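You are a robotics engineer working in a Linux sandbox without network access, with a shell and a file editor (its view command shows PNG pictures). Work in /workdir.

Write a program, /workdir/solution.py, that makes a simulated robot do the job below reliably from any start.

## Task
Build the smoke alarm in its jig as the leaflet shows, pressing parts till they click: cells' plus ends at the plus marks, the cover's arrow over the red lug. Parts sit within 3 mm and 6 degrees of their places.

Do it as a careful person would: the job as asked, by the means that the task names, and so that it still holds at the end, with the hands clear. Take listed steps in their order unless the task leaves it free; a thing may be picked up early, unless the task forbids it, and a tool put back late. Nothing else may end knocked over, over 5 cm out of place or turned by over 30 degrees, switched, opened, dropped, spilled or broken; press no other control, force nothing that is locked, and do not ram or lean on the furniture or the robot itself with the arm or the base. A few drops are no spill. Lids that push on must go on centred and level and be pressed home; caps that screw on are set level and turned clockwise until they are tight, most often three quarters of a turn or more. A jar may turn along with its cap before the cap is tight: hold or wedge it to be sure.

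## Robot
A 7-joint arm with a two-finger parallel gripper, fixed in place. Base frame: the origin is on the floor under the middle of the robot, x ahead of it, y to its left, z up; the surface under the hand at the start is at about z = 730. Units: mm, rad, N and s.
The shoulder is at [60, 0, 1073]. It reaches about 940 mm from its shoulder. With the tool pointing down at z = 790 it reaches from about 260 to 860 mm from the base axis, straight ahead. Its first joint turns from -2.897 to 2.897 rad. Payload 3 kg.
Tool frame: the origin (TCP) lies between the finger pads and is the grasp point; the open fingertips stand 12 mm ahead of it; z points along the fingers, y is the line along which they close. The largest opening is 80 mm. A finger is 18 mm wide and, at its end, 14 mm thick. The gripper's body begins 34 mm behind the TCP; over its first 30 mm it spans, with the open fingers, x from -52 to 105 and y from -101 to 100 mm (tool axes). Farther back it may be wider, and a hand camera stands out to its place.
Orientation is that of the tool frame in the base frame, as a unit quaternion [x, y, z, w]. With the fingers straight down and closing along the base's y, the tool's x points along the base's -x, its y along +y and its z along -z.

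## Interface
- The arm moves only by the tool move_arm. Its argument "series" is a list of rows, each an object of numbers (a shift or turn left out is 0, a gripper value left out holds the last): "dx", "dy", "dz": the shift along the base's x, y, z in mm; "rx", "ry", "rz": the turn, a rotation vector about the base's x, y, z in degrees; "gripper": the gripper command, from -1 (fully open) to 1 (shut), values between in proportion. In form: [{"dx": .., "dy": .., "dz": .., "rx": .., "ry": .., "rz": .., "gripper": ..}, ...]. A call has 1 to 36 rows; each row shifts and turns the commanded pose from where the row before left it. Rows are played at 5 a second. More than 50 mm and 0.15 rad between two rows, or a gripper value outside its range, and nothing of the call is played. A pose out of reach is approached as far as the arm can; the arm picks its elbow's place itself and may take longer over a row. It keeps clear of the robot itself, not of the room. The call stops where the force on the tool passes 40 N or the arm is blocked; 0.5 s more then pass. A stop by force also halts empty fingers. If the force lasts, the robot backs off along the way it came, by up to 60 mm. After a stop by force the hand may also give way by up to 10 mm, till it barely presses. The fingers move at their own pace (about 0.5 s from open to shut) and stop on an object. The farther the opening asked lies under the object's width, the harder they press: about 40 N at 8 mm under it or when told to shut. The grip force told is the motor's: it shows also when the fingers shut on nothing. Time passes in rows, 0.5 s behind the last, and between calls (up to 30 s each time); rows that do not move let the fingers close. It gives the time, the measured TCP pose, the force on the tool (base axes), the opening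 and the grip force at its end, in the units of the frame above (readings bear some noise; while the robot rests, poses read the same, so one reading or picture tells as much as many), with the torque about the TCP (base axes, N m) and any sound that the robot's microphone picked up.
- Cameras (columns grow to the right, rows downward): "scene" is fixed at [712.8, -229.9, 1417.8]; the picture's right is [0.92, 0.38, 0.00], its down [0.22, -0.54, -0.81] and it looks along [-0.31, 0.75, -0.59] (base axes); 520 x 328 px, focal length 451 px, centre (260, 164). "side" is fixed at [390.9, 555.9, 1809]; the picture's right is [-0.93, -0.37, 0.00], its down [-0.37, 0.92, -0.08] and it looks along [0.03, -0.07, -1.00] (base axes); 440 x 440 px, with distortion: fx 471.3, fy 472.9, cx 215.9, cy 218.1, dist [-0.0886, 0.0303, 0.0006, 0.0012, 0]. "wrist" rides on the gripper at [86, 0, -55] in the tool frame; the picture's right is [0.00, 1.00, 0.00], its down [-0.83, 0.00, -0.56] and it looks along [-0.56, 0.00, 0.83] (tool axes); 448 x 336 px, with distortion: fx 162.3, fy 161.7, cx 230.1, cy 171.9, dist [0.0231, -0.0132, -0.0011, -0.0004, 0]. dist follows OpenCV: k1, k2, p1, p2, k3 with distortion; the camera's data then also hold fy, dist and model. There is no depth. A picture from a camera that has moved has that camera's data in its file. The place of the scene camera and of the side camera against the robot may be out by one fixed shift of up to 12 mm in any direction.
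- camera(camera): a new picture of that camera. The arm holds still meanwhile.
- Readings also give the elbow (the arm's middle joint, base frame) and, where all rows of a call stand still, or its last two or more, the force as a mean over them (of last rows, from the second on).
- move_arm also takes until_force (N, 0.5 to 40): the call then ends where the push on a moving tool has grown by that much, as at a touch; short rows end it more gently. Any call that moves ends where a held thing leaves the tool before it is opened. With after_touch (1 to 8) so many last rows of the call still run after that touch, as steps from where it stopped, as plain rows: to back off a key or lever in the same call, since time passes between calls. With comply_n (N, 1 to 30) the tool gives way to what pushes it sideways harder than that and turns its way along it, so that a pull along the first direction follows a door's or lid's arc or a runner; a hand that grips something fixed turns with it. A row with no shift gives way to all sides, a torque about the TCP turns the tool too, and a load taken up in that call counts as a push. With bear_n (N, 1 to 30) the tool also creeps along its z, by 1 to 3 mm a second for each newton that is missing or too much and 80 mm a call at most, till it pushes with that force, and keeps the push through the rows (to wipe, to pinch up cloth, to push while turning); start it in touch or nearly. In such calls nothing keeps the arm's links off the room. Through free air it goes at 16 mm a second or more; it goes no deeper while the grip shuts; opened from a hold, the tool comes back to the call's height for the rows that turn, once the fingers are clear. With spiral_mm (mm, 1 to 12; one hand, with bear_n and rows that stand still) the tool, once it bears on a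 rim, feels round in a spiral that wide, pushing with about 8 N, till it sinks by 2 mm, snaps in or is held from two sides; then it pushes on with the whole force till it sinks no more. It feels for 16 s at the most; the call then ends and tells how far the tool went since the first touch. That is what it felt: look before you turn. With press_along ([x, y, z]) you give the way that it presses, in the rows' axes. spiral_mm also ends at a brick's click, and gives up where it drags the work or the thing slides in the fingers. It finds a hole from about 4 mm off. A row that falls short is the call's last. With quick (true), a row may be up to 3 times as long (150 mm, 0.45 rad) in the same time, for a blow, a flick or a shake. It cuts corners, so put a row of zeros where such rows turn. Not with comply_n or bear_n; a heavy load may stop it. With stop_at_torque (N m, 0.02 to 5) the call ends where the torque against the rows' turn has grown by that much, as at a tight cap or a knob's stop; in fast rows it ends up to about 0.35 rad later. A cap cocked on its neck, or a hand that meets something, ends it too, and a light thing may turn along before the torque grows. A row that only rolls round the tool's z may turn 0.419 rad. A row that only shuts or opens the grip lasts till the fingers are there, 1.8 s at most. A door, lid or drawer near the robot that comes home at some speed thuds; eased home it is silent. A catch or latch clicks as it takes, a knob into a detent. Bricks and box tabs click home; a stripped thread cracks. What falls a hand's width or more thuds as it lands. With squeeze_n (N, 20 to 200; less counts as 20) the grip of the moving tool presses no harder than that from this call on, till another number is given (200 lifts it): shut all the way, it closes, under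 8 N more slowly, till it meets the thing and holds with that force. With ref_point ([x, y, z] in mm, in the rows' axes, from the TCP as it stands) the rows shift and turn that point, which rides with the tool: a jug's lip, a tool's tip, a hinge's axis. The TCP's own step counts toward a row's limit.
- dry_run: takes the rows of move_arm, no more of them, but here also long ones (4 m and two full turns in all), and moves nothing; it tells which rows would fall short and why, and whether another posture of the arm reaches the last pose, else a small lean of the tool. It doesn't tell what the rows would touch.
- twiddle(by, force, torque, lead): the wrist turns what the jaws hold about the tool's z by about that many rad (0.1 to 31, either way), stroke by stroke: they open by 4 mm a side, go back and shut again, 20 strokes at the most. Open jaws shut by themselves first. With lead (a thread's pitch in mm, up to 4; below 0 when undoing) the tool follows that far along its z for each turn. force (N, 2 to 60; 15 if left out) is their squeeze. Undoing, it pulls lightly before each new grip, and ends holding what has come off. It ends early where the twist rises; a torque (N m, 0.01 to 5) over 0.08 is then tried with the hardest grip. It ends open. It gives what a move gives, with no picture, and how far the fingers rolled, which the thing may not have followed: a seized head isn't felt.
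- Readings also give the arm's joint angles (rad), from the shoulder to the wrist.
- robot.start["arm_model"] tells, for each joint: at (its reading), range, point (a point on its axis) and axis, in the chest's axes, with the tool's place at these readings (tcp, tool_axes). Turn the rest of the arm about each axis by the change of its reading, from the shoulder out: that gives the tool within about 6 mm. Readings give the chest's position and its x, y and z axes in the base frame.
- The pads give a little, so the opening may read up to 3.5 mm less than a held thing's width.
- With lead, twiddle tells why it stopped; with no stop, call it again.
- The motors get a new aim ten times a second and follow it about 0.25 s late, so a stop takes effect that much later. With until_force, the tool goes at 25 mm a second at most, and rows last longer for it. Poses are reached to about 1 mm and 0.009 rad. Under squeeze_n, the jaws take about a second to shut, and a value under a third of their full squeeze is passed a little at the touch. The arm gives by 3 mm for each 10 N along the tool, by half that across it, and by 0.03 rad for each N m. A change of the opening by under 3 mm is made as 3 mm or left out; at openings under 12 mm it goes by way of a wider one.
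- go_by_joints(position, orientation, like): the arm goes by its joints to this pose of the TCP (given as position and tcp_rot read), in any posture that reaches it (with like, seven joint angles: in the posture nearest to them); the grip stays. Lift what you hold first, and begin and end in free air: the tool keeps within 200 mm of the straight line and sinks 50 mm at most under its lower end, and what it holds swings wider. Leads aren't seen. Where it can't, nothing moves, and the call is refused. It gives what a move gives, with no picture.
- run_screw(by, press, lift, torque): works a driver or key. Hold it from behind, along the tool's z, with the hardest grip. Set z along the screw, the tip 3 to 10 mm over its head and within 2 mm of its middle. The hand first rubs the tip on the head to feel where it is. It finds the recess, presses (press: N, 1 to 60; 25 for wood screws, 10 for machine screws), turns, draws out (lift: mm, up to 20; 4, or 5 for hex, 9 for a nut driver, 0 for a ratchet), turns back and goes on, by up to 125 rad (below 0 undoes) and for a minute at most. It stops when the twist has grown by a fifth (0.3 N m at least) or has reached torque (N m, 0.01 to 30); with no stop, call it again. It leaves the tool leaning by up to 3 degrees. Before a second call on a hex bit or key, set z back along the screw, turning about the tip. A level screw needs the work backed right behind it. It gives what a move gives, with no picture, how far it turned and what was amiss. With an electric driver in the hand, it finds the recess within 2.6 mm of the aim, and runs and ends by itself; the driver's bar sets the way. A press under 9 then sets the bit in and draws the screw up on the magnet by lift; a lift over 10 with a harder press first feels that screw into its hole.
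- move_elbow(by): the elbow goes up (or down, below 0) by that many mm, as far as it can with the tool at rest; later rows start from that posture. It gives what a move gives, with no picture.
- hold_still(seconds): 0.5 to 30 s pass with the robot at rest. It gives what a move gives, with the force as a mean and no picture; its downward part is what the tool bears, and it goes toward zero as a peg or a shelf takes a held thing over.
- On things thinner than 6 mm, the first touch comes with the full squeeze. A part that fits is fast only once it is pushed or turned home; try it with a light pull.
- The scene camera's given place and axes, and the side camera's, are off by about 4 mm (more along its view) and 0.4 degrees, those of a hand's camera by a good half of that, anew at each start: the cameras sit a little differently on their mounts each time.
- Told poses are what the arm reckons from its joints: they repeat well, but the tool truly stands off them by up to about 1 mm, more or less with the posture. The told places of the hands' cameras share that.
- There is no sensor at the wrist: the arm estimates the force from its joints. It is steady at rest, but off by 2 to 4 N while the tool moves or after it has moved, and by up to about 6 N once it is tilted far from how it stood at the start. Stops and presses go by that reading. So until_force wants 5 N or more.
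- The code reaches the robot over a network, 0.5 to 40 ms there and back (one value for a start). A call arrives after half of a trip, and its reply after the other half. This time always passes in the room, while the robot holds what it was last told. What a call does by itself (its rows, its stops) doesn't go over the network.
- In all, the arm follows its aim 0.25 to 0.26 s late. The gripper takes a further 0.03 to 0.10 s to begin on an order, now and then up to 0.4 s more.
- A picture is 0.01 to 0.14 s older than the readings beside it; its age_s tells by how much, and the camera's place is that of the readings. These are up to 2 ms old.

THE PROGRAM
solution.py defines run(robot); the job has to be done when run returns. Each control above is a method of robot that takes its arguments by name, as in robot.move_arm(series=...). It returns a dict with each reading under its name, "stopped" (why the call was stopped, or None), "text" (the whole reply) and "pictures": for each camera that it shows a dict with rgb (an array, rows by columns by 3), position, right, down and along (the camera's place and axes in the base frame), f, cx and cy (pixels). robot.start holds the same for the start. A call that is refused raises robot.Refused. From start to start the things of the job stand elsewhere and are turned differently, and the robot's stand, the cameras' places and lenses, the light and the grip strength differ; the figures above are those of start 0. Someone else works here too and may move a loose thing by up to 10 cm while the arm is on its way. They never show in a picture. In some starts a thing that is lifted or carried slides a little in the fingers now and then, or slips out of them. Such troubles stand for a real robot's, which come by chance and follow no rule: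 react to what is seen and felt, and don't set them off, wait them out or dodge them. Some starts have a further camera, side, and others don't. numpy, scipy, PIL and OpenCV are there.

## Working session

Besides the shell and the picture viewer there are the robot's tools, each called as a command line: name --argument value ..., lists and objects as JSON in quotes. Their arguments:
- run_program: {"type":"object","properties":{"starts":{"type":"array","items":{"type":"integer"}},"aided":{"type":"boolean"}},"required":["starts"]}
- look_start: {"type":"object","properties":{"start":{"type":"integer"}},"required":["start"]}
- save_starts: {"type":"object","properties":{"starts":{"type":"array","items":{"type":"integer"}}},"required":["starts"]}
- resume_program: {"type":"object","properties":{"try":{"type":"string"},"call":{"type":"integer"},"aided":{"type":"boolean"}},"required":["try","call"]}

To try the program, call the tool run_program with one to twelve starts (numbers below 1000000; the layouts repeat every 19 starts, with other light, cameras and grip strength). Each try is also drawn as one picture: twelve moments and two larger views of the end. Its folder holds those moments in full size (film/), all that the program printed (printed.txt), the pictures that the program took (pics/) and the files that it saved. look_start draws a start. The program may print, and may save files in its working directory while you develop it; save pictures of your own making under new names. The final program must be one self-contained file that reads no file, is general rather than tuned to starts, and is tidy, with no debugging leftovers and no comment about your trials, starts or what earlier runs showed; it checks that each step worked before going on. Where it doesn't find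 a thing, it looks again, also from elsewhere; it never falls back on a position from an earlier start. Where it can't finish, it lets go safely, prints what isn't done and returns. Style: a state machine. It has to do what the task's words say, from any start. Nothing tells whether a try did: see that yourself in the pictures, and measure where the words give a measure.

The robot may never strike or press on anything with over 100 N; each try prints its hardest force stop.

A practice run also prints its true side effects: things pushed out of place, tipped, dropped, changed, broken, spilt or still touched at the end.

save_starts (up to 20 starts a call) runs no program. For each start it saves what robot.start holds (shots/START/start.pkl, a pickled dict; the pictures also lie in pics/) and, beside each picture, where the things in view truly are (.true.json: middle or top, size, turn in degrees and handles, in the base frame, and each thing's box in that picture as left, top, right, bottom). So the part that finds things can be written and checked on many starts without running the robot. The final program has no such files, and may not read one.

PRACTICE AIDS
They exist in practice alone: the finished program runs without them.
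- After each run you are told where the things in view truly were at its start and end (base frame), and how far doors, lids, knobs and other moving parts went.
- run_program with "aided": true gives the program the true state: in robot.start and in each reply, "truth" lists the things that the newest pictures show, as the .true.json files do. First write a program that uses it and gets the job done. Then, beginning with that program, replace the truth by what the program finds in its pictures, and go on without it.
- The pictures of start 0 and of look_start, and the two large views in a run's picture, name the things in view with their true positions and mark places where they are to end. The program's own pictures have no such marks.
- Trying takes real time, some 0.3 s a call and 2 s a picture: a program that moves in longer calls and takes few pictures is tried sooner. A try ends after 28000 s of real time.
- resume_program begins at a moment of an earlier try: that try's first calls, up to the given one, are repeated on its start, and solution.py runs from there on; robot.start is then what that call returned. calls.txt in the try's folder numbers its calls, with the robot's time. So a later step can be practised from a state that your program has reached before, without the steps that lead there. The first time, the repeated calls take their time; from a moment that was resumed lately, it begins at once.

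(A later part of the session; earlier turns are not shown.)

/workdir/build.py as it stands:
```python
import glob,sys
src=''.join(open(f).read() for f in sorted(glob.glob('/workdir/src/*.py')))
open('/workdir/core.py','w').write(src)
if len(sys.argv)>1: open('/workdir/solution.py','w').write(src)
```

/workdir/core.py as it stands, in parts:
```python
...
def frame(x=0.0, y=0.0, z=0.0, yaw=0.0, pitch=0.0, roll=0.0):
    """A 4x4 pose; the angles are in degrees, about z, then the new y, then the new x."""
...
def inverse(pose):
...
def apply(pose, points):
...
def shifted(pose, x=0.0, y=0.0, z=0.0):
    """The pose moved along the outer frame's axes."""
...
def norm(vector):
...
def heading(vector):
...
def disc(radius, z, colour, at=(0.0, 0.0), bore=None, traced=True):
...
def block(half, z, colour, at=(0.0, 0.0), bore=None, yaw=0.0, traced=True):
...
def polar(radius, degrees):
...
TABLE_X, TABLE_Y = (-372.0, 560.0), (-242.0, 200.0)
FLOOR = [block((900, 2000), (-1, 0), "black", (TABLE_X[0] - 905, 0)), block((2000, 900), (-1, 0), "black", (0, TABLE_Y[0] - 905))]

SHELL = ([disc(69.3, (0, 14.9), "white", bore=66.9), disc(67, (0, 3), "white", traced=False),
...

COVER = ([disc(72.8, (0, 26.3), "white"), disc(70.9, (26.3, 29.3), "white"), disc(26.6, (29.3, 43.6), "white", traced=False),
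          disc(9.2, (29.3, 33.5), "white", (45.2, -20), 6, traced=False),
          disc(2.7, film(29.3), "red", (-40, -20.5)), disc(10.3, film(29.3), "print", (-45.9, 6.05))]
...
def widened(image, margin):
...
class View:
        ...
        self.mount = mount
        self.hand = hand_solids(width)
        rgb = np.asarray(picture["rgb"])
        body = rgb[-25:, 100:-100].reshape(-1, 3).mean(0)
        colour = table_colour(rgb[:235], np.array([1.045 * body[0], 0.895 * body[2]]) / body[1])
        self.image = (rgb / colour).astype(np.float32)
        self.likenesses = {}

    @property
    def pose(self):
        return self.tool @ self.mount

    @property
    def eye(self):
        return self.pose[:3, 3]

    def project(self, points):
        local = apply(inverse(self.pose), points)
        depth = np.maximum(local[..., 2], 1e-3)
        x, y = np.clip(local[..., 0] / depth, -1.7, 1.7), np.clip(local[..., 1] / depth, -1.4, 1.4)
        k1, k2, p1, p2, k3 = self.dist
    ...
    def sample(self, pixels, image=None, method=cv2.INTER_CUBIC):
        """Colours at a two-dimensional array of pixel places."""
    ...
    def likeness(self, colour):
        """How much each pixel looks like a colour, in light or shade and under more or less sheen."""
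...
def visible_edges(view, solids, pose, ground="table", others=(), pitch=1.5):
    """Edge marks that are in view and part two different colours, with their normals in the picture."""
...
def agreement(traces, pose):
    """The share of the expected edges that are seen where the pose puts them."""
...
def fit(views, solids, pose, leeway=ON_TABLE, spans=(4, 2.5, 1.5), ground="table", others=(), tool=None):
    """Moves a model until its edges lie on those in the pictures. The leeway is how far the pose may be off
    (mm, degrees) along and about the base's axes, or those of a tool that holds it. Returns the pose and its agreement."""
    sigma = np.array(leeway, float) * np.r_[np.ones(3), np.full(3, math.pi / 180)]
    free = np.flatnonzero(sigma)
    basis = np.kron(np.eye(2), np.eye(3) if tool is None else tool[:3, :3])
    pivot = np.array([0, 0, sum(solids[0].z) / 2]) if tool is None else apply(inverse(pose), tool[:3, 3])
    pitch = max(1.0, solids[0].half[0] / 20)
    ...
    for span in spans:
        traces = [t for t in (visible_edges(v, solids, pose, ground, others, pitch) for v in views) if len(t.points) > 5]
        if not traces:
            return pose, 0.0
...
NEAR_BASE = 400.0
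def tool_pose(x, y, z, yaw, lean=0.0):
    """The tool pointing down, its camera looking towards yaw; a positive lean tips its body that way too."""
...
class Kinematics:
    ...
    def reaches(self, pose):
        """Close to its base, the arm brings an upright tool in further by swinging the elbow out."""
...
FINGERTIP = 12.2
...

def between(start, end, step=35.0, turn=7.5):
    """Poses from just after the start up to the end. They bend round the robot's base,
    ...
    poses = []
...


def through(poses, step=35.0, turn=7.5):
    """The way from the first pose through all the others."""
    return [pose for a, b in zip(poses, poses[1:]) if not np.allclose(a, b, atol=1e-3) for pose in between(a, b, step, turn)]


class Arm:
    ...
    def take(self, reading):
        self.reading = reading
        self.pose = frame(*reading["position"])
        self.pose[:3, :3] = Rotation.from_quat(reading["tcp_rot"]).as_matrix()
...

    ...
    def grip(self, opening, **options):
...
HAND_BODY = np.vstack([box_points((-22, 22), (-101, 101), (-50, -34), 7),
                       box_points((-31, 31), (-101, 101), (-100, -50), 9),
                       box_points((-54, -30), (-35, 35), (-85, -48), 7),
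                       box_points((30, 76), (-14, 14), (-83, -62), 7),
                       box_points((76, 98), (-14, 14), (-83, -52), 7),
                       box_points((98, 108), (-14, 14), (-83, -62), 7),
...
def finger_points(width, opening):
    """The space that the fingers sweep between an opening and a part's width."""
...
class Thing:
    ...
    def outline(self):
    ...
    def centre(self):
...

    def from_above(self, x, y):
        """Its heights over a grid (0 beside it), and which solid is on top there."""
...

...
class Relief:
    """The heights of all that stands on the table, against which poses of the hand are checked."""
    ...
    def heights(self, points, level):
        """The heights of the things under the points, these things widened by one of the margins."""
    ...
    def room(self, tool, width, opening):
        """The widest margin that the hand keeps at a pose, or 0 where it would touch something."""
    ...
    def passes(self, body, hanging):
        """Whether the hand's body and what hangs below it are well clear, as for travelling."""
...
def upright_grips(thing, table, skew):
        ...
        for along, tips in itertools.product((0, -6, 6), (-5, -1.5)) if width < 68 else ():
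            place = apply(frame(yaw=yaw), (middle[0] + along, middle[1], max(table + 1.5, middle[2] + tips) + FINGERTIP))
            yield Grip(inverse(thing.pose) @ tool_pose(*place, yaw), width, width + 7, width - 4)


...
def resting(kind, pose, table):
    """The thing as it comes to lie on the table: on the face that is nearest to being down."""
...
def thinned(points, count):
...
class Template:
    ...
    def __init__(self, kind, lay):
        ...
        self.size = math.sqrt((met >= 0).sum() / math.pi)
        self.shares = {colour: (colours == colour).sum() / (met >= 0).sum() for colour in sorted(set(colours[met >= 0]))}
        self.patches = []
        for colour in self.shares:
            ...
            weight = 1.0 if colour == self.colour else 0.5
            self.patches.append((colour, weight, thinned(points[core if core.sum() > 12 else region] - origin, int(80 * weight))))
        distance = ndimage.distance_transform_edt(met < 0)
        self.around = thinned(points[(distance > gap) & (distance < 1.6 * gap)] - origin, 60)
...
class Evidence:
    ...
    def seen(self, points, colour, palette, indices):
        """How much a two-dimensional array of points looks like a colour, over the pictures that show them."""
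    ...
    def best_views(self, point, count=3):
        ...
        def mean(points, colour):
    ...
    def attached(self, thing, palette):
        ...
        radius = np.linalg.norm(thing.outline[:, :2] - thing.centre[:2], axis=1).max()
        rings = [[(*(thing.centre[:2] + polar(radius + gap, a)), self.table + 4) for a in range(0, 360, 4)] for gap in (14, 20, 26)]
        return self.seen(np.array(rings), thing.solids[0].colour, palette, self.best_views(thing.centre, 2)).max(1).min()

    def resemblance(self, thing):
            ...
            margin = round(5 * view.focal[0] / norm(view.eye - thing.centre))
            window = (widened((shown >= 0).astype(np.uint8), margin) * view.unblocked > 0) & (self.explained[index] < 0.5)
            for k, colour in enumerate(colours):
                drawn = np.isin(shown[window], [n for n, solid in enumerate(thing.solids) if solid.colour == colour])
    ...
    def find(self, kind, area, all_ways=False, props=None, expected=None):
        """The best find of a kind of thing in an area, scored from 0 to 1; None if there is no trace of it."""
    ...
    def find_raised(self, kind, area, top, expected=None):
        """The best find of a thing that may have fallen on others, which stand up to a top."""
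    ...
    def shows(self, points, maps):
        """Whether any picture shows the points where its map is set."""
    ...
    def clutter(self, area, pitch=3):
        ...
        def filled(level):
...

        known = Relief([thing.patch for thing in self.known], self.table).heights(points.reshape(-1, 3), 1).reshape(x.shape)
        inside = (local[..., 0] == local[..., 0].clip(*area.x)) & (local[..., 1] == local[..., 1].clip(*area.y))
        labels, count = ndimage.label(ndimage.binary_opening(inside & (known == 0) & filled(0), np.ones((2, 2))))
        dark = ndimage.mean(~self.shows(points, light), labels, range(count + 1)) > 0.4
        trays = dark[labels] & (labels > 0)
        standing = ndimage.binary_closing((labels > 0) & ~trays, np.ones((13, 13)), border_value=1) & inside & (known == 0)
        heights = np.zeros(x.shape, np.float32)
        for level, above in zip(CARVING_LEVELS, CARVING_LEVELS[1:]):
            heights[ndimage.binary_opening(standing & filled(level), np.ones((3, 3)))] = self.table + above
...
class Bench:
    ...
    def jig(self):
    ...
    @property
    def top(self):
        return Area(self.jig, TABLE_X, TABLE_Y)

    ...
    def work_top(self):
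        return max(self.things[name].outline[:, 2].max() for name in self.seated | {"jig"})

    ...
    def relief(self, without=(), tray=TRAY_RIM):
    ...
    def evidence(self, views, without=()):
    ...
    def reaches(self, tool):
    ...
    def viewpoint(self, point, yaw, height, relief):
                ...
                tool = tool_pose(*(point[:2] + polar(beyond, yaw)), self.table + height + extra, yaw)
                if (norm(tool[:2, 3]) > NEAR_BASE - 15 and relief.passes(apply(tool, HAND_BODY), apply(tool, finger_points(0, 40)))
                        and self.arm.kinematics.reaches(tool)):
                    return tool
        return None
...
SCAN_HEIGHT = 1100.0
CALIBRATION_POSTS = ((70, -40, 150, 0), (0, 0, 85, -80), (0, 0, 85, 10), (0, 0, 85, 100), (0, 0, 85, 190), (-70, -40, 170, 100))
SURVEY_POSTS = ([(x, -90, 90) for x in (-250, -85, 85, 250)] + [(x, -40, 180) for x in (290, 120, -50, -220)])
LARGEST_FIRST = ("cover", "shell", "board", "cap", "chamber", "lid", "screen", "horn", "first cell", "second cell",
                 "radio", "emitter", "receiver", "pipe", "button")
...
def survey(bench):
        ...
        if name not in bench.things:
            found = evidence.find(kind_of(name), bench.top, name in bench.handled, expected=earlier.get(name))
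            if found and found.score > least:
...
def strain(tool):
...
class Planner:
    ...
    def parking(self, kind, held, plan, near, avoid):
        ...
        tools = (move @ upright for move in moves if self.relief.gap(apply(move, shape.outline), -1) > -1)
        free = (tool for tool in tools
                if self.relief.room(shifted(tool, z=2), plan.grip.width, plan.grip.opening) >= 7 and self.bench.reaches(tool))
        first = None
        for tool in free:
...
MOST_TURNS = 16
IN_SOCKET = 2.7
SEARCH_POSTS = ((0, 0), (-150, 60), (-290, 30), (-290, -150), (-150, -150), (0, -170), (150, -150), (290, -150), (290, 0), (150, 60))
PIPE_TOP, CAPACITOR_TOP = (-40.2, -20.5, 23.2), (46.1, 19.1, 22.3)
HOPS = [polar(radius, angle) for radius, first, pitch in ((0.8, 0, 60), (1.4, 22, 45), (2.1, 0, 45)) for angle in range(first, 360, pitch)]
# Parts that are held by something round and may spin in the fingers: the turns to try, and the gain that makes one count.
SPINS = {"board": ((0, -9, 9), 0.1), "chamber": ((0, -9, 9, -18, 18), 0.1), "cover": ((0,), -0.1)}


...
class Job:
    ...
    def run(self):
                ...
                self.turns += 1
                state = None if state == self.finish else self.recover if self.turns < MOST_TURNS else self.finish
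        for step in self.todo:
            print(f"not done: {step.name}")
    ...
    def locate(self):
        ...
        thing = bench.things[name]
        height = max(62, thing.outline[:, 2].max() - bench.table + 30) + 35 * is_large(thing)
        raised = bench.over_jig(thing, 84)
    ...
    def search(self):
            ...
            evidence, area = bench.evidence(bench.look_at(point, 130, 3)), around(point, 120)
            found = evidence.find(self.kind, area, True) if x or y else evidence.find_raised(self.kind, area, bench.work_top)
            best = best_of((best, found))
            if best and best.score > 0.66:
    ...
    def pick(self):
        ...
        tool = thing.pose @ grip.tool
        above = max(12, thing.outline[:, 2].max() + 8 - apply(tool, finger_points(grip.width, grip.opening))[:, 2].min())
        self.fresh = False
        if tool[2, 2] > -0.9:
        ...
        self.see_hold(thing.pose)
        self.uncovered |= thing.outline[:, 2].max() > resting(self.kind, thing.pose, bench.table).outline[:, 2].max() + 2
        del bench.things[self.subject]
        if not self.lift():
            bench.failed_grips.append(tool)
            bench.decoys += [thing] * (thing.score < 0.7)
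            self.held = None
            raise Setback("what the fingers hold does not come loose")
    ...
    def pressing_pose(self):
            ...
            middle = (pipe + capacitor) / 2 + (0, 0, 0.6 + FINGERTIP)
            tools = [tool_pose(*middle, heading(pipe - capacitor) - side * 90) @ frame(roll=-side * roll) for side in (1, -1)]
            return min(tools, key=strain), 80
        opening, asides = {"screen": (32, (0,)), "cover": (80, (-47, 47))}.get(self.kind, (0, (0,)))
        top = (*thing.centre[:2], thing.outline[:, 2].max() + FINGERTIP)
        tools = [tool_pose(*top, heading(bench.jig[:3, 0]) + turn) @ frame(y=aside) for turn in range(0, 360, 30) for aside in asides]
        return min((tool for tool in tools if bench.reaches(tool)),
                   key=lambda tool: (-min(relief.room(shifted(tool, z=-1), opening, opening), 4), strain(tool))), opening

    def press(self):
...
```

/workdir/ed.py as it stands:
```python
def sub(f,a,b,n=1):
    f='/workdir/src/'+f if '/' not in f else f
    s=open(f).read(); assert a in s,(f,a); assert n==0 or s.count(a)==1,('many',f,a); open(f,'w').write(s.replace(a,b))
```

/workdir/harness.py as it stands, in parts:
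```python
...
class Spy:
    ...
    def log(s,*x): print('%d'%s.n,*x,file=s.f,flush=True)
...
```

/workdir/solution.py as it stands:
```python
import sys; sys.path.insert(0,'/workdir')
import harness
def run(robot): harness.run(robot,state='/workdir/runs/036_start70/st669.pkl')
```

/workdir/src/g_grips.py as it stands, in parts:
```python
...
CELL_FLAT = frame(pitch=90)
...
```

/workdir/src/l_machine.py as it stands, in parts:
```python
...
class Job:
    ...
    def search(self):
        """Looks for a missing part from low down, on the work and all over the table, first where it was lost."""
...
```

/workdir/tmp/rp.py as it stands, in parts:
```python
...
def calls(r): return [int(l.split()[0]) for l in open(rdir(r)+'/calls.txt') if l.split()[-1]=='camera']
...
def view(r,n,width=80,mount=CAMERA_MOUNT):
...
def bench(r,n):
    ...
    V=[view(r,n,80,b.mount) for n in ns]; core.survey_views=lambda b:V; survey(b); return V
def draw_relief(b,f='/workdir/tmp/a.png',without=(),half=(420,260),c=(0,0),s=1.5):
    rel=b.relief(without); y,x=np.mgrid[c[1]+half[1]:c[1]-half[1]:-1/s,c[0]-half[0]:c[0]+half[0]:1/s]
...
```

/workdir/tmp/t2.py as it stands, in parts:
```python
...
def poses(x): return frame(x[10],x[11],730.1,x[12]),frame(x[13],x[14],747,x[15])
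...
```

```bash
cd /workdir && export OMP_NUM_THREADS=1 && python3 sm.py 037 && cut -c1-150 runs/037_start70/log.txt | head -60; grep -c snap runs/037_start70/sounds.txt; grep -v snap runs/037_start70/sounds.txt
```

```text
== 037_start70
   first cell 64 survey@0
   second cell 123 survey@64 hand@97 0.69 [-0.5, 2.2, -0.6, -0.0, -0.3, -0.7]
   cap 276 hops7
0 SURVEY first cell t0 p0 q3 0.1
16    second cell 0.55 missing []
16 LOCATE first cell t892 p8 q3 0.3
22    [214.18 531.21 740.73 | -129.2 89.8 0.0] 0.74 truth d[-0.2  0.8 -0.7] yaw -129.0 tilt 22 z[731.0, 749.0]
22 CHOOSE first cell t911 p11 q3 -0.4
22    lean None w 50.0
22 PICK first cell t911 p11 q3 -0.4
27    moved False 0.66 truth d[-0.2  0.8 -0.7] yaw -129.0 tilt 22 z[731.0, 749.0]
28    feel False z 750.9 dz 750.9 F [ 0.  1. -1.]
33    hand 0.70 [0.1 1.2 0.2] [ 0.1  0.  -0.8] w 49.4 [0.7] truth d[ 0.5  0.7 -0.6] yaw -129.0 tilt 22 z[731.0, 749.0]
34 INSERT first cell t926 p13 q3 0.1
36    hand 0.85 [0. 0. 0.] [0. 0. 0.] w 49.4 [0.85 0.85] truth d[ 0.8  0.4 -0.1] yaw -46.0 tilt 22 z[760.0, 778.0]
43    feel False z 767.5 dz 767.5 F [-1.  0. -1.]
46 PRESS first cell t940 p14 q3 0.3
52    feel True z 769.0 dz 0.5 F [-2.  0.  3.]
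57     heard snap F [-4.3, -3.6, 20.5]
58    pushed 38 dz 0.8
59 VERIFY first cell t958 p14 q3 -0.1
64    refit shell 0.92 [0.16 -1.71 0.00 | -0.2 0.0 0.0] 
64    verify first cell 0.78 [-0.82 -0.56 0.34 | -0.0 0.4 -0.3] truth d[ 1.7  0.6 -0.5] yaw -46.0 tilt 46 z[740.0, 760.0]
64 >> first cell: seated
64 SURVEY second cell t965 p16 q3 -0.5
80    second cell 0.56 missing []
80 LOCATE second cell t982 p24 q3 -0.1
86    [241.26 429.80 736.32 | 53.2 90.0 -0.0] 0.69 truth d[0.7 1.2 0.7] yaw 54.0 tilt 0 z[730.0, 744.0]
86 CHOOSE second cell t1000 p27 q3 -0.8
86    lean None w 50.0
86 PICK second cell t1000 p27 q3 -0.8
91    moved False 0.76 truth d[0.7 1.2 0.7] yaw 54.0 tilt 0 z[730.0, 744.0]
92    feel False z 746.7 dz -21.8 F [ 1. -1.  2.]
97    hand 0.69 [-0.5  2.2 -0.6] [-0.  -0.3 -0.7] w 49.4 [0.69] truth d[2.4 2.7 0.1] yaw 54.0 tilt 0 z[730.0, 744.0]
98 INSERT second cell t1016 p29 q3 -0.2
100    hand 0.83 [-0.2  0.1 -0.4] [-0.1 -0.9 -0. ] w 49.4 [0.63 0.83] truth d[ 2.3 -1.7 -0.9] yaw -45.0 tilt 1 z[762.0, 777.0]
107    feel False z 767.1 dz -1.4 F [-1. -1.  0.]
110 PRESS second cell t1030 p30 q3 -0.6
116     heard snap F [-0.4, -0.2, 1.1]
116    feel True z 769.3 dz 0.8 F [-0. -0.  1.]
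117    pushed 38 dz 0.8
118 VERIFY second cell t1040 p30 q3 -0.5
123    refit shell 0.87 [0.61 -1.14 0.00 | 0.3 0.0 0.0] 
123    verify second cell 0.56 [-0.85 1.14 0.12 | 0.0 -0.5 0.8] truth d[ 0.5 -0.4 -0.6] yaw -44.0 tilt 22 z[741.0, 759.0]
123 >> second cell: seated
123 LOCATE cover t1046 p32 q3 -0.9
127    [628.07 344.70 729.70 | 131.0 0.0 0.0] 0.77 truth d[0.9 0.3 0.5] yaw 131.0 tilt 0 z[730.0, 773.0]
127 CHOOSE cover t1053 p34 q3 -0.6
127    lean None w 53.2
127 PICK cover t1053 p34 q3 -0.6
132    moved False 0.68 truth d[0.9 0.3 0.5] yaw 131.0 tilt 0 z[730.0, 773.0]
133    feel False z 773.8 dz 5.3 F [-0. -1. -2.]
138    hand 0.93 [0.4 1.1 0.4] [-0.   0.4 -0.1] w 51.7 [0.93] truth d[0.8 1.1 1. ] yaw 131.0 tilt 0 z[730.0, 774.0]
139 INSERT cover t1065 p36 q3 -0.4
141    hand 0.92 [ 0. -0.  0.] [ 0. -0. -0.] w 51.7 [0.92 0.91 0.91] truth d[0.8 0.7 0.5] yaw -45.0 tilt 1 z[766.0, 812.0]
144    feel True z 792.9 dz 2.0 F [-1. -0.  0.]
149     heard snap F [-2.5, -2.9, 19.2]
150    pushed 21 dz 0.6
150    off [-0.2 -0.8]
153    centred [-0.1  0.1] [-1.  1.  1.]
156 VERIFY cover t1088 p37 q3 -0.9
161    refit shell 0.00 [0.00 0.00 0.00 | 0.3 0.0 0.0] 
161    refit cover 0.90 [-0.44 -1.16 0.00 | -0.3 0.0 0.0] 
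5
```

```bash
cd /workdir; cut -c1-150 runs/037_start70/log.txt | tail -42; for r in runs/03[56]_*; do awk '/INSERT cap/{f=1} f&&/feel/{n++} f&&/ off /{print FILENAME, n, $0; exit}' $r/log.txt; done
```

```text
165 PICK button t1103 p41 q3 -0.4
173    moved False 0.97 truth d[0.7 1.1 0.1] yaw 168.0 tilt 0 z[730.0, 743.0]
174    feel False z 749.2 dz -41.7 F [ 1. -1.  1.]
179    hand 0.71 [-0.3  0.5 -0.4] [ 0.  -0.2  0. ] w 14.7 [0.71] truth d[0.7 0.5 0.6] yaw 168.0 tilt 1 z[730.0, 743.0]
180 INSERT button t1118 p43 q3 -0.6
182    hand 0.70 [0. 0. 0.] [0. 0. 0.] w 14.7 [0.68 0.7 ] truth d[ 1.1  1.  -0.2] yaw -136.0 tilt 1 z[792.0, 805.0]
185    feel True z 796.3 dz 1.6 F [1. 0. 2.]
189     heard snap F [-1.3, -4.2, 16.4]
190    pushed 21 dz 0.2
193 VERIFY button t1135 p44 q3 -0.5
198    refit shell 0.00 [0.00 0.00 0.00 | 0.3 0.0 0.0] 
198    refit cover 0.86 [0.02 -1.53 0.00 | -0.9 0.0 0.0] 
198    verify button 0.77 [0.97 0.02 0.40 | 104.6 -0.3 0.5] truth d[0.5 1.3 0.5] yaw -136.0 tilt 0 z[776.0, 789.0]
198 >> button: seated
198 LOCATE cap t1141 p46 q3 -0.9
202    [503.74 202.11 729.70 | -1.3 0.0 0.0] 0.95 truth d[1.3 0.9 0.3] yaw 138.0 tilt 0 z[730.0, 758.0]
202 CHOOSE cap t1148 p48 q3 -0.6
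202    lean None w 15.0
202 PICK cap t1148 p48 q3 -0.6
210    moved False 0.96 truth d[1.3 0.9 0.3] yaw 138.0 tilt 0 z[730.0, 758.0]
211    feel False z 759.3 dz -35.4 F [-2.  2. -0.]
216    hand 0.99 [-0.6  1.  -0.2] [-0.  -0.3  0. ] w 14.6 [0.99] truth d[1.  0.1 0.1] yaw 138.0 tilt 0 z[730.0, 758.0]
217 INSERT cap t1162 p50 q3 -0.5
219    hand 0.98 [0. 0. 0.] [0. 0. 0.] w 14.6 [0.96 0.98] truth d[ 0.4  0.8 -0.3] yaw 154.0 tilt 0 z[801.0, 829.0]
221    feel True z 818.4 dz 12.9 F [-0.  0.  0.]
227    feel True z 817.5 dz 12.0 F [0. 0. 2.]
233    feel True z 817.9 dz 12.4 F [-2. -1.  2.]
238    feel True z 818.1 dz 12.6 F [-0.  2.  3.]
244    feel True z 820.0 dz 14.5 F [-1. -1.  1.]
250    feel True z 820.0 dz 14.5 F [-1. -0.  0.]
256    feel True z 819.5 dz 14.0 F [1. 2. 1.]
262    feel True z 807.5 dz 2.0 F [1. 1. 1.]
267     heard snap F [-3.3, -2.6, 18.8]
268    pushed 21 dz 0.4
268    off [ 0.2 -0.2]
268    centred [ 0.2 -0.2] [0. 2. 4.]
271 VERIFY cap t1217 p51 q3 -0.4
276    refit shell 0.00 [0.00 0.00 0.00 | 0.3 0.0 0.0] 
276    refit cover 0.86 [1.02 -0.35 0.00 | -0.8 0.0 0.0] 
276    verify cap 0.97 [0.09 0.00 0.33 | 60.0 0.3 -0.6] truth d[0.9 1.1 0.7] yaw 153.0 tilt 0 z[777.0, 805.0]
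276 >> cap: seated
276 FINISH None t1223 p53 q3 -0.9
runs/035_start59/log.txt 1 812    off [-1.5 -0.7]
runs/035_start60/log.txt 1 955    off [-0.3  0.5]
runs/035_start61/log.txt 1 859    off [-0.4  0.7]
runs/035_start63/log.txt 1 1084    off [-0.4  1.3]
runs/035_start64/log.txt 1 896    off [-0.4  0.6]
runs/035_start65/log.txt 1 908    off [-0.9  0.4]
runs/035_start66/log.txt 1 863    off [-0.8  1. ]
runs/035_start68/log.txt 1 953    off [0.9 0. ]
runs/035_start69/log.txt 3 1093    off [-0.1  0.8]
runs/035_start71/log.txt 1 878    off [0.1 1. ]
runs/036_start72/log.txt 2 946    off [0.1 0.4]
runs/036_start73/log.txt 1 918    off [-0.5  1.1]
runs/036_start74/log.txt 1 880    off [-0.4  1. ]
runs/036_start75/log.txt 6 968    off [-0.2  0.6]
runs/036_start76/log.txt 5 942    off [-0.3  0. ]
runs/036_start77/log.txt 4 1019    off [-0.   0.2]
runs/036_start81/log.txt 3 910    off [ 0.2 -0.2]
runs/036_start83/log.txt 4 983    off [-0.3  1.3]
runs/036_start86/log.txt 1 904    off [0.1 0.9]
```

```bash
cd /workdir && python3 build.py && python3 - <<'E'
import ast,re,collections
src=open('core.py').read(); T=ast.parse(src)
words=collections.Counter(re.findall(r'[A-Za-z_][A-Za-z_0-9]*',src))
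defs=set()
for n in ast.walk(T):
    if isinstance(n,(ast.FunctionDef,ast.ClassDef)): defs.add(n.name)
    if isinstance(n,ast.Name) and isinstance(n.ctx,ast.Store): defs.add(n.id)
    if isinstance(n,ast.Attribute) and isinstance(n.ctx,ast.Store): defs.add(n.attr)
    if isinstance(n,ast.alias): defs.add(n.asname or n.name)
print('once',[d for d in defs if words[d]<2])
# attributes stored but never loaded
st={n.attr for n in ast.walk(T) if isinstance(n,ast.Attribute) and isinstance(n.ctx,ast.Store)}
ld={n.attr for n in ast.walk(T) if isinstance(n,ast.Attribute) and isinstance(n.ctx,ast.Load)}
print('attr',st-ld)
# locals / args unused
for f in ast.walk(T):
    if isinstance(f,ast.FunctionDef):
        loads={n.id for n in ast.walk(f) if isinstance(n,ast.Name) and isinstance(n.ctx,ast.Load)}
        stores={n.id for n in ast.walk(f) if isinstance(n,ast.Name) and isinstance(n.ctx,ast.Store)}|{a.arg for a in f.args.args}
        u=stores-loads-{'_','self'}
        if u: print(f.name,u)
for c in "table white black grey mesh navy green orange purple blue red teal yellow brass indigo lilac paper print rim lettering".split(): print(c,src.count('"%s"'%c),end='; ')
L=src.split('\n'); print(len(L),[ (k,sum(len(l)>k for l in L)) for k in (100,110,120,125,130)])
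for i,l in enumerate(L):
    if len(l)>120: print(i+1,len(l))
E
python3 -m pyflakes core.py 2>&1 | head; python3 -m pycodestyle --max-line-length=130 core.py 2>&1 | head -20
```

```text
once []
attr {'reading'}
table 13; white 17; black 13; grey 3; mesh 4; navy 3; green 2; orange 4; purple 4; blue 2; red 9; teal 3; yellow 3; brass 3; indigo 3; lilac 2; paper 5; print 2; rim 2; lettering 2; 2150 [(100, 179), (110, 89), (120, 27), (125, 10), (130, 5)]
212 130
232 125
496 123
504 121
661 125
880 121
936 121
999 121
1005 130
1157 132
1158 121
1169 122
1235 121
1241 124
1246 123
1416 131
1460 128
1676 126
1691 133
1693 139
1694 122
1804 125
1867 121
1887 121
2045 126
2049 134
2051 121
python3.13: No module named pyflakes
python3.13: No module named pycodestyle
```

```bash
cd /workdir && cp -r src tmp/src_before_tidy && python3 - <<'E'
from ed import sub
import re
s=open('src/a_base.py').read()
open('src/a_base.py','w').write('''"""Builds the smoke alarm in its jig, part by part as the leaflet shows.

All seeing is done with the wrist camera, by fitting solid models of the parts to its pictures. The job is a state
machine (class Job). For each part it goes through locate, choose, pick, insert, press and verify; a part that lies on
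its side or is hard to get at is first set down elsewhere (park). After a setback, recover frees the hand and the part
is looked for anew (survey, search). Lengths are in mm, forces in N, and angles in degrees unless they are the joints'.
"""
'''+s)
sub('e_arm.py',"        self.reading = reading\n","")
sub('b_model.py','''FLOOR = [block((900, 2000), (-1, 0), "black", (TABLE_X[0] - 905, 0)), block((2000, 900), (-1, 0), "black", (0, TABLE_Y[0] - 905))]''',
'''FLOOR = [block((900, 2000), (-1, 0), "black", (TABLE_X[0] - 905, 0)),
         block((2000, 900), (-1, 0), "black", (0, TABLE_Y[0] - 905))]''')
sub('b_model.py','''COVER = ([disc(72.8, (0, 26.3), "white"), disc(70.9, (26.3, 29.3), "white"), disc(26.6, (29.3, 43.6), "white", traced=False),
          disc(9.2,''','''COVER = ([disc(72.8, (0, 26.3), "white"), disc(70.9, (26.3, 29.3), "white"),
          disc(26.6, (29.3, 43.6), "white", traced=False), disc(9.2,''')
sub('c_view.py','''(mm, degrees) along and about the base's axes, or those of a tool that holds it. Returns the pose and its agreement."""''',
'''along and about the base's axes, or those of a tool that holds it. Returns the pose and its agreement."""''')
sub('c_view.py','''        traces = [t for t in (visible_edges(v, solids, pose, ground, others, pitch) for v in views) if len(t.points) > 5]
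''','''        traces = [visible_edges(view, solids, pose, ground, others, pitch) for view in views]
        traces = [trace for trace in traces if len(trace.points) > 5]
''')
sub('e_arm.py','''    return [pose for a, b in zip(poses, poses[1:]) if not np.allclose(a, b, atol=1e-3) for pose in between(a, b, step, turn)]
''','''    legs = [(a, b) for a, b in zip(poses, poses[1:]) if not np.allclose(a, b, atol=1e-3)]
    return [pose for a, b in legs for pose in between(a, b, step, turn)]
''')
sub('e_arm.py','def between(start, end, step=35.0, turn=7.5):','def between(start, end, step, turn):')
sub('e_arm.py','def through(poses, step=35.0, turn=7.5):','def through(poses, step, turn=7.5):')
sub('g_grips.py','''            place = apply(frame(yaw=yaw), (middle[0] + along, middle[1], max(table + 1.5, middle[2] + tips) + FINGERTIP))
''','''            height = max(table + 1.5, middle[2] + tips) + FINGERTIP
            place = apply(frame(yaw=yaw), (middle[0] + along, middle[1], height))
''')
sub('h_find.py','''        self.shares = {colour: (colours == colour).sum() / (met >= 0).sum() for colour in sorted(set(colours[met >= 0]))}
''','''        self.shares = {colour: (colours[met >= 0] == colour).mean() for colour in sorted(set(colours[met >= 0]))}
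''')
sub('h_find.py','''            self.patches.append((colour, weight, thinned(points[core if core.sum() > 12 else region] - origin, int(80 * weight))))
''','''            patch = points[core if core.sum() > 12 else region] - origin
            self.patches.append((colour, weight, thinned(patch, int(80 * weight))))
''')
sub('h_find.py','''        rings = [[(*(thing.centre[:2] + polar(radius + gap, a)), self.table + 4) for a in range(0, 360, 4)] for gap in (14, 20, 26)]
        return self.seen(np.array(rings), thing.solids[0].colour, palette, self.best_views(thing.centre, 2)).max(1).min()
''','''        rings = np.array([[(*(thing.centre[:2] + polar(radius + gap, a)), self.table + 4) for a in range(0, 360, 4)]
                          for gap in (14, 20, 26)])
        return self.seen(rings, thing.solids[0].colour, palette, self.best_views(thing.centre, 2)).max(1).min()
''')
sub('h_find.py','''            window = (widened((shown >= 0).astype(np.uint8), margin) * view.unblocked > 0) & (self.explained[index] < 0.5)
''','''            window = widened((shown >= 0).astype(np.uint8), margin) * view.unblocked > 0
            window &= self.explained[index] < 0.5
''')
sub('h_find.py','''        known = Relief([thing.patch for thing in self.known], self.table).heights(points.reshape(-1, 3), 1).reshape(x.shape)
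''','''        relief = Relief([thing.patch for thing in self.known], self.table)
        known = relief.heights(points.reshape(-1, 3), 1).reshape(x.shape)
''')
sub('h_find.py','''        standing = ndimage.binary_closing((labels > 0) & ~trays, np.ones((13, 13)), border_value=1) & inside & (known == 0)
''','''        standing = ndimage.binary_closing((labels > 0) & ~trays, np.ones((13, 13)), border_value=1)
        standing &= inside & (known == 0)
''')
sub('h_find.py','''        labels, count = ndimage.label(ndimage.binary_opening(inside & (known == 0) & filled(0), np.ones((2, 2))))''','''        labels, count = ndimage.label(ndimage.binary_opening(inside & (known == 0) & filled(0), np.ones((2, 2))))''')
sub('i_bench.py','''                if (norm(tool[:2, 3]) > NEAR_BASE - 15 and relief.passes(apply(tool, HAND_BODY), apply(tool, finger_points(0, 40)))
                        and self.arm.kinematics.reaches(tool)):
''','''                clear = relief.passes(apply(tool, HAND_BODY), apply(tool, finger_points(0, 40)))
                if clear and norm(tool[:2, 3]) > NEAR_BASE - 15 and self.arm.kinematics.reaches(tool):
''')
sub('j_survey.py','''CALIBRATION_POSTS = ((70, -40, 150, 0), (0, 0, 85, -80), (0, 0, 85, 10), (0, 0, 85, 100), (0, 0, 85, 190), (-70, -40, 170, 100))
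SURVEY_POSTS = ([(x, -90, 90) for x in (-250, -85, 85, 250)] + [(x, -40, 180) for x in (290, 120, -50, -220)])
''','''# Posts for the hand in the jig's frame, each ending with the tool's turn there.
CALIBRATION_POSTS = [(70, -40, 150, 0), *((0, 0, 85, turn) for turn in (-80, 10, 100, 190)), (-70, -40, 170, 100)]
SURVEY_POSTS = [(x, -90, 90) for x in (-250, -85, 85, 250)] + [(x, -40, 180) for x in (290, 120, -50, -220)]
''')
sub('k_job.py','''        free = (tool for tool in tools
                if self.relief.room(shifted(tool, z=2), plan.grip.width, plan.grip.opening) >= 7 and self.bench.reaches(tool))
''','''        free = (tool for tool in tools if self.relief.room(shifted(tool, z=2), plan.grip.width, plan.grip.opening) >= 7
                and self.bench.reaches(tool))
''')
sub('l_machine.py','''SEARCH_POSTS = ((0, 0), (-150, 60), (-290, 30), (-290, -150), (-150, -150), (0, -170), (150, -150), (290, -150), (290, 0), (150, 60))
''','''SEARCH_POSTS = ((0, 0), (-150, 60), (-290, 30), (-290, -150), (-150, -150),
                (0, -170), (150, -150), (290, -150), (290, 0), (150, 60))
''')
sub('l_machine.py','''HOPS = [polar(radius, angle) for radius, first, pitch in ((0.8, 0, 60), (1.4, 22, 45), (2.1, 0, 45)) for angle in range(first, 360, pitch)]
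# Parts that are held by something round and may spin in the fingers: the turns to try, and the gain that makes one count.
''','''HOPS = [polar(radius, angle) for radius, first, pitch in ((0.8, 0, 60), (1.4, 22, 45), (2.1, 0, 45))
        for angle in range(first, 360, pitch)]
# Parts that are held by something round and may spin in the fingers: the turns to try, and the gain that one must bring.
''')
sub('l_machine.py','''            found = evidence.find(self.kind, area, True) if x or y else evidence.find_raised(self.kind, area, bench.work_top)
''','''            found = (evidence.find(self.kind, area, True) if x or y
                     else evidence.find_raised(self.kind, area, bench.work_top))
''')
sub('l_machine.py','''        above = max(12, thing.outline[:, 2].max() + 8 - apply(tool, finger_points(grip.width, grip.opening))[:, 2].min())
''','''        tips = apply(tool, finger_points(grip.width, grip.opening))[:, 2].min()
        above = max(12, thing.top + 8 - tips)
''')
sub('l_machine.py','''        self.uncovered |= thing.outline[:, 2].max() > resting(self.kind, thing.pose, bench.table).outline[:, 2].max() + 2
''','''        self.uncovered |= thing.top > resting(self.kind, thing.pose, bench.table).top + 2
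''')
sub('l_machine.py','''            bench.decoys += [thing] * (thing.score < 0.7)
''','''            if thing.score < 0.7:
                bench.decoys.append(thing)
''')
sub('l_machine.py','''            tools = [tool_pose(*middle, heading(pipe - capacitor) - side * 90) @ frame(roll=-side * roll) for side in (1, -1)]
''','''            tools = [tool_pose(*middle, heading(pipe - capacitor) - side * 90) @ frame(roll=-side * roll)
                     for side in (1, -1)]
''')
sub('l_machine.py','''        top = (*thing.centre[:2], thing.outline[:, 2].max() + FINGERTIP)
        tools = [tool_pose(*top, heading(bench.jig[:3, 0]) + turn) @ frame(y=aside) for turn in range(0, 360, 30) for aside in asides]
        return min((tool for tool in tools if bench.reaches(tool)),
                   key=lambda tool: (-min(relief.room(shifted(tool, z=-1), opening, opening), 4), strain(tool))), opening
''','''        tools = [tool_pose(*thing.centre[:2], thing.top + FINGERTIP, heading(bench.jig[:3, 0]) + turn) @ frame(y=aside)
                 for turn in range(0, 360, 30) for aside in asides]

        def cost(tool):
            return not bench.reaches(tool), -min(relief.room(shifted(tool, z=-1), opening, opening), 4), strain(tool)

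        return min(tools, key=cost), opening
''')
sub('l_machine.py','thing.outline[:, 2].max() - bench.table + 30','thing.top - bench.table + 30')
sub('i_bench.py','self.things[name].outline[:, 2].max()','self.things[name].top')
sub('f_room.py','''    def from_above(self, x, y):''','''    @property
    def top(self):
        return self.outline[:, 2].max()

    def from_above(self, x, y):''')
sub('i_bench.py','''    def top(self):
        return Area''','''    def table_area(self):
        return Area''')
sub('j_survey.py','bench.top','bench.table_area',0)
sub('l_machine.py','''                state = None if state == self.finish else self.recover if self.turns < MOST_TURNS else self.finish
''','''                if state == self.finish:
                    break
                state = self.recover if self.turns < MOST_TURNS else self.finish
''')
# two blank lines before every section heading
import glob
for f in sorted(glob.glob('src/*.py')):
    s=open(f).read().strip('\n')+'\n'
    open(f,'w').write(('' if 'a_base' in f else '\n\n')+s)
E
python3 build.py; grep -n "bench\.top\|self\.top\b" core.py; awk 'length>120{print NR": "$0}' core.py; grep -n "between(\|through(" core.py; python3 -c "import core"
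```

```text
241:           disc(26.6, (29.3, 43.6), "white", traced=False), disc(9.2, (29.3, 33.5), "white", (45.2, -20), 6, traced=False),
896:     "cell": [replace(grip, tool=inverse(CELL_FLAT) @ grip.tool) for grip in from_above(50.0, -1.5, (90, 270), (0.6, 0))],
1256:         odd = [(view.likeness("table") < 0.3) & (explained < 0.2) for view, explained in zip(self.views, self.explained)]
1724: # Parts that are held by something round and may spin in the fingers: the turns to try, and the gain that one must bring.
54:def turn_between(start, end):
613:            error = np.r_[(pose[:3, 3] - tool[:3, 3]) / 300, turn_between(tool, pose)]
655:def between(start, end, step, turn):
669:def through(poses, step, turn=7.5):
672:    return [pose for a, b in legs for pose in between(a, b, step, turn)]
700:        return [dict(zip(ROW_KEYS, map(float, np.r_[b[:3, 3] - a[:3, 3], np.degrees(turn_between(a, b))])))
719:        return self.play(through([self.aim, *poses], step), **options)
732:            error = np.r_[pose[:3, 3] - self.pose[:3, 3], turn_between(self.pose, pose)]
1411:                if all(relief.passes(apply(pose, HAND_BODY), apply(pose, hanging)) for pose in through(way, 12, 6)):
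```

```bash
cd /workdir && export OMP_NUM_THREADS=1 && python3 - <<'E'
from ed import sub
sub('b_model.py','''          disc(26.6, (29.3, 43.6), "white", traced=False), disc(9.2,''','''          disc(26.6, (29.3, 43.6), "white", traced=False),
          disc(9.2,''')
sub('g_grips.py','''    "cell": [replace(grip, tool=inverse(CELL_FLAT) @ grip.tool) for grip in from_above(50.0, -1.5, (90, 270), (0.6, 0))],
''','''    "cell": [replace(grip, tool=inverse(CELL_FLAT) @ grip.tool)
             for grip in from_above(50.0, -1.5, (90, 270), (0.6, 0))],
''')
sub('h_find.py','''        odd = [(view.likeness("table") < 0.3) & (explained < 0.2) for view, explained in zip(self.views, self.explained)]
''','''        odd = [(view.likeness("table") < 0.3) & (explained < 0.2)
               for view, explained in zip(self.views, self.explained)]
''')
sub('l_machine.py','''# Parts that are held by something round and may spin in the fingers: the turns to try, and the gain that one must bring.''',
'''# Parts that are held by something round and may spin in the fingers: the turns to try, and the gain one must bring.''')
E
python3 build.py x; awk 'length>120' solution.py | wc -l; cat > tmp/t41.py <<'E'
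from rp import *
import os
ims=[]
for D in sorted(glob.glob('/workdir/runs/03[056]_start*')):
    r=os.path.basename(D)
    try:
        L=open(D+'/log.txt').read()
        n=int(re.search(r'(\d+) >> shell: seated',L).group(1)); b,S=bench(r,n)
    except Exception as e: continue
    c=[k for k in calls(r) if k<=n][-1]; v=view(r,c,40,b.mount)
    y,x=np.mgrid[85:-85:-1,-85:85:1.0]
    pts=apply(b.jig,np.stack([x,y,0*x+13],-1)); im=np.clip(v.sample(v.project(pts))*170,0,255).astype(np.uint8)[...,::-1].copy()
    cv2.putText(im,r[9:]+'/%d'%(int(r[9:])%19),(2,12),0,.45,(0,255,0),1); ims.append(im)
while len(ims)%8: ims.append(0*ims[0])
cv2.imwrite('/workdir/tmp/a.png',np.vstack([np.hstack(ims[i:i+8]) for i in range(0,len(ims),8)]))
E
cd tmp && python3 t41.py
```

```text
0
```

View /workdir/tmp/a.png

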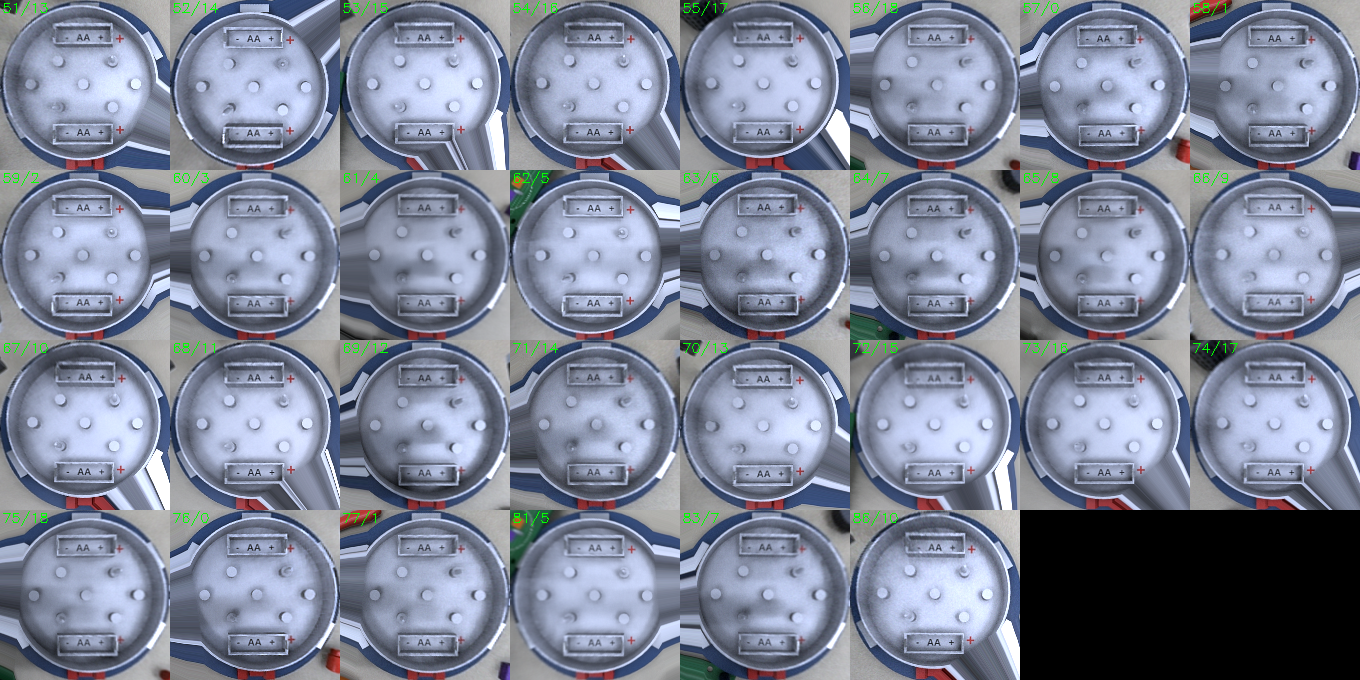

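```bash
cd /workdir && head -20 solution.py && grep -n "open(\|pickle\|truth" solution.py; md5sum solution.py
```

```text
"""Builds the smoke alarm in its jig, part by part as the leaflet shows.

All seeing is done with the wrist camera, by fitting solid models of the parts to its pictures. The job is a state
machine (class Job). For each part it goes through locate, choose, pick, insert, press and verify; a part that lies on
its side or is hard to get at is first set down elsewhere (park). After a setback, recover frees the hand and the part
is looked for anew (survey, search). Lengths are in mm, forces in N, and angles in degrees unless they are the joints'.
"""
import itertools
import math
import re
from dataclasses import dataclass, replace
from functools import cached_property, lru_cache

import cv2
import numpy as np
from scipy import ndimage
from scipy.spatial.transform import Rotation


# ---------------------------------------------------------------- frames
d8d716aead61d5ceab634980c7b1269d  solution.py
```

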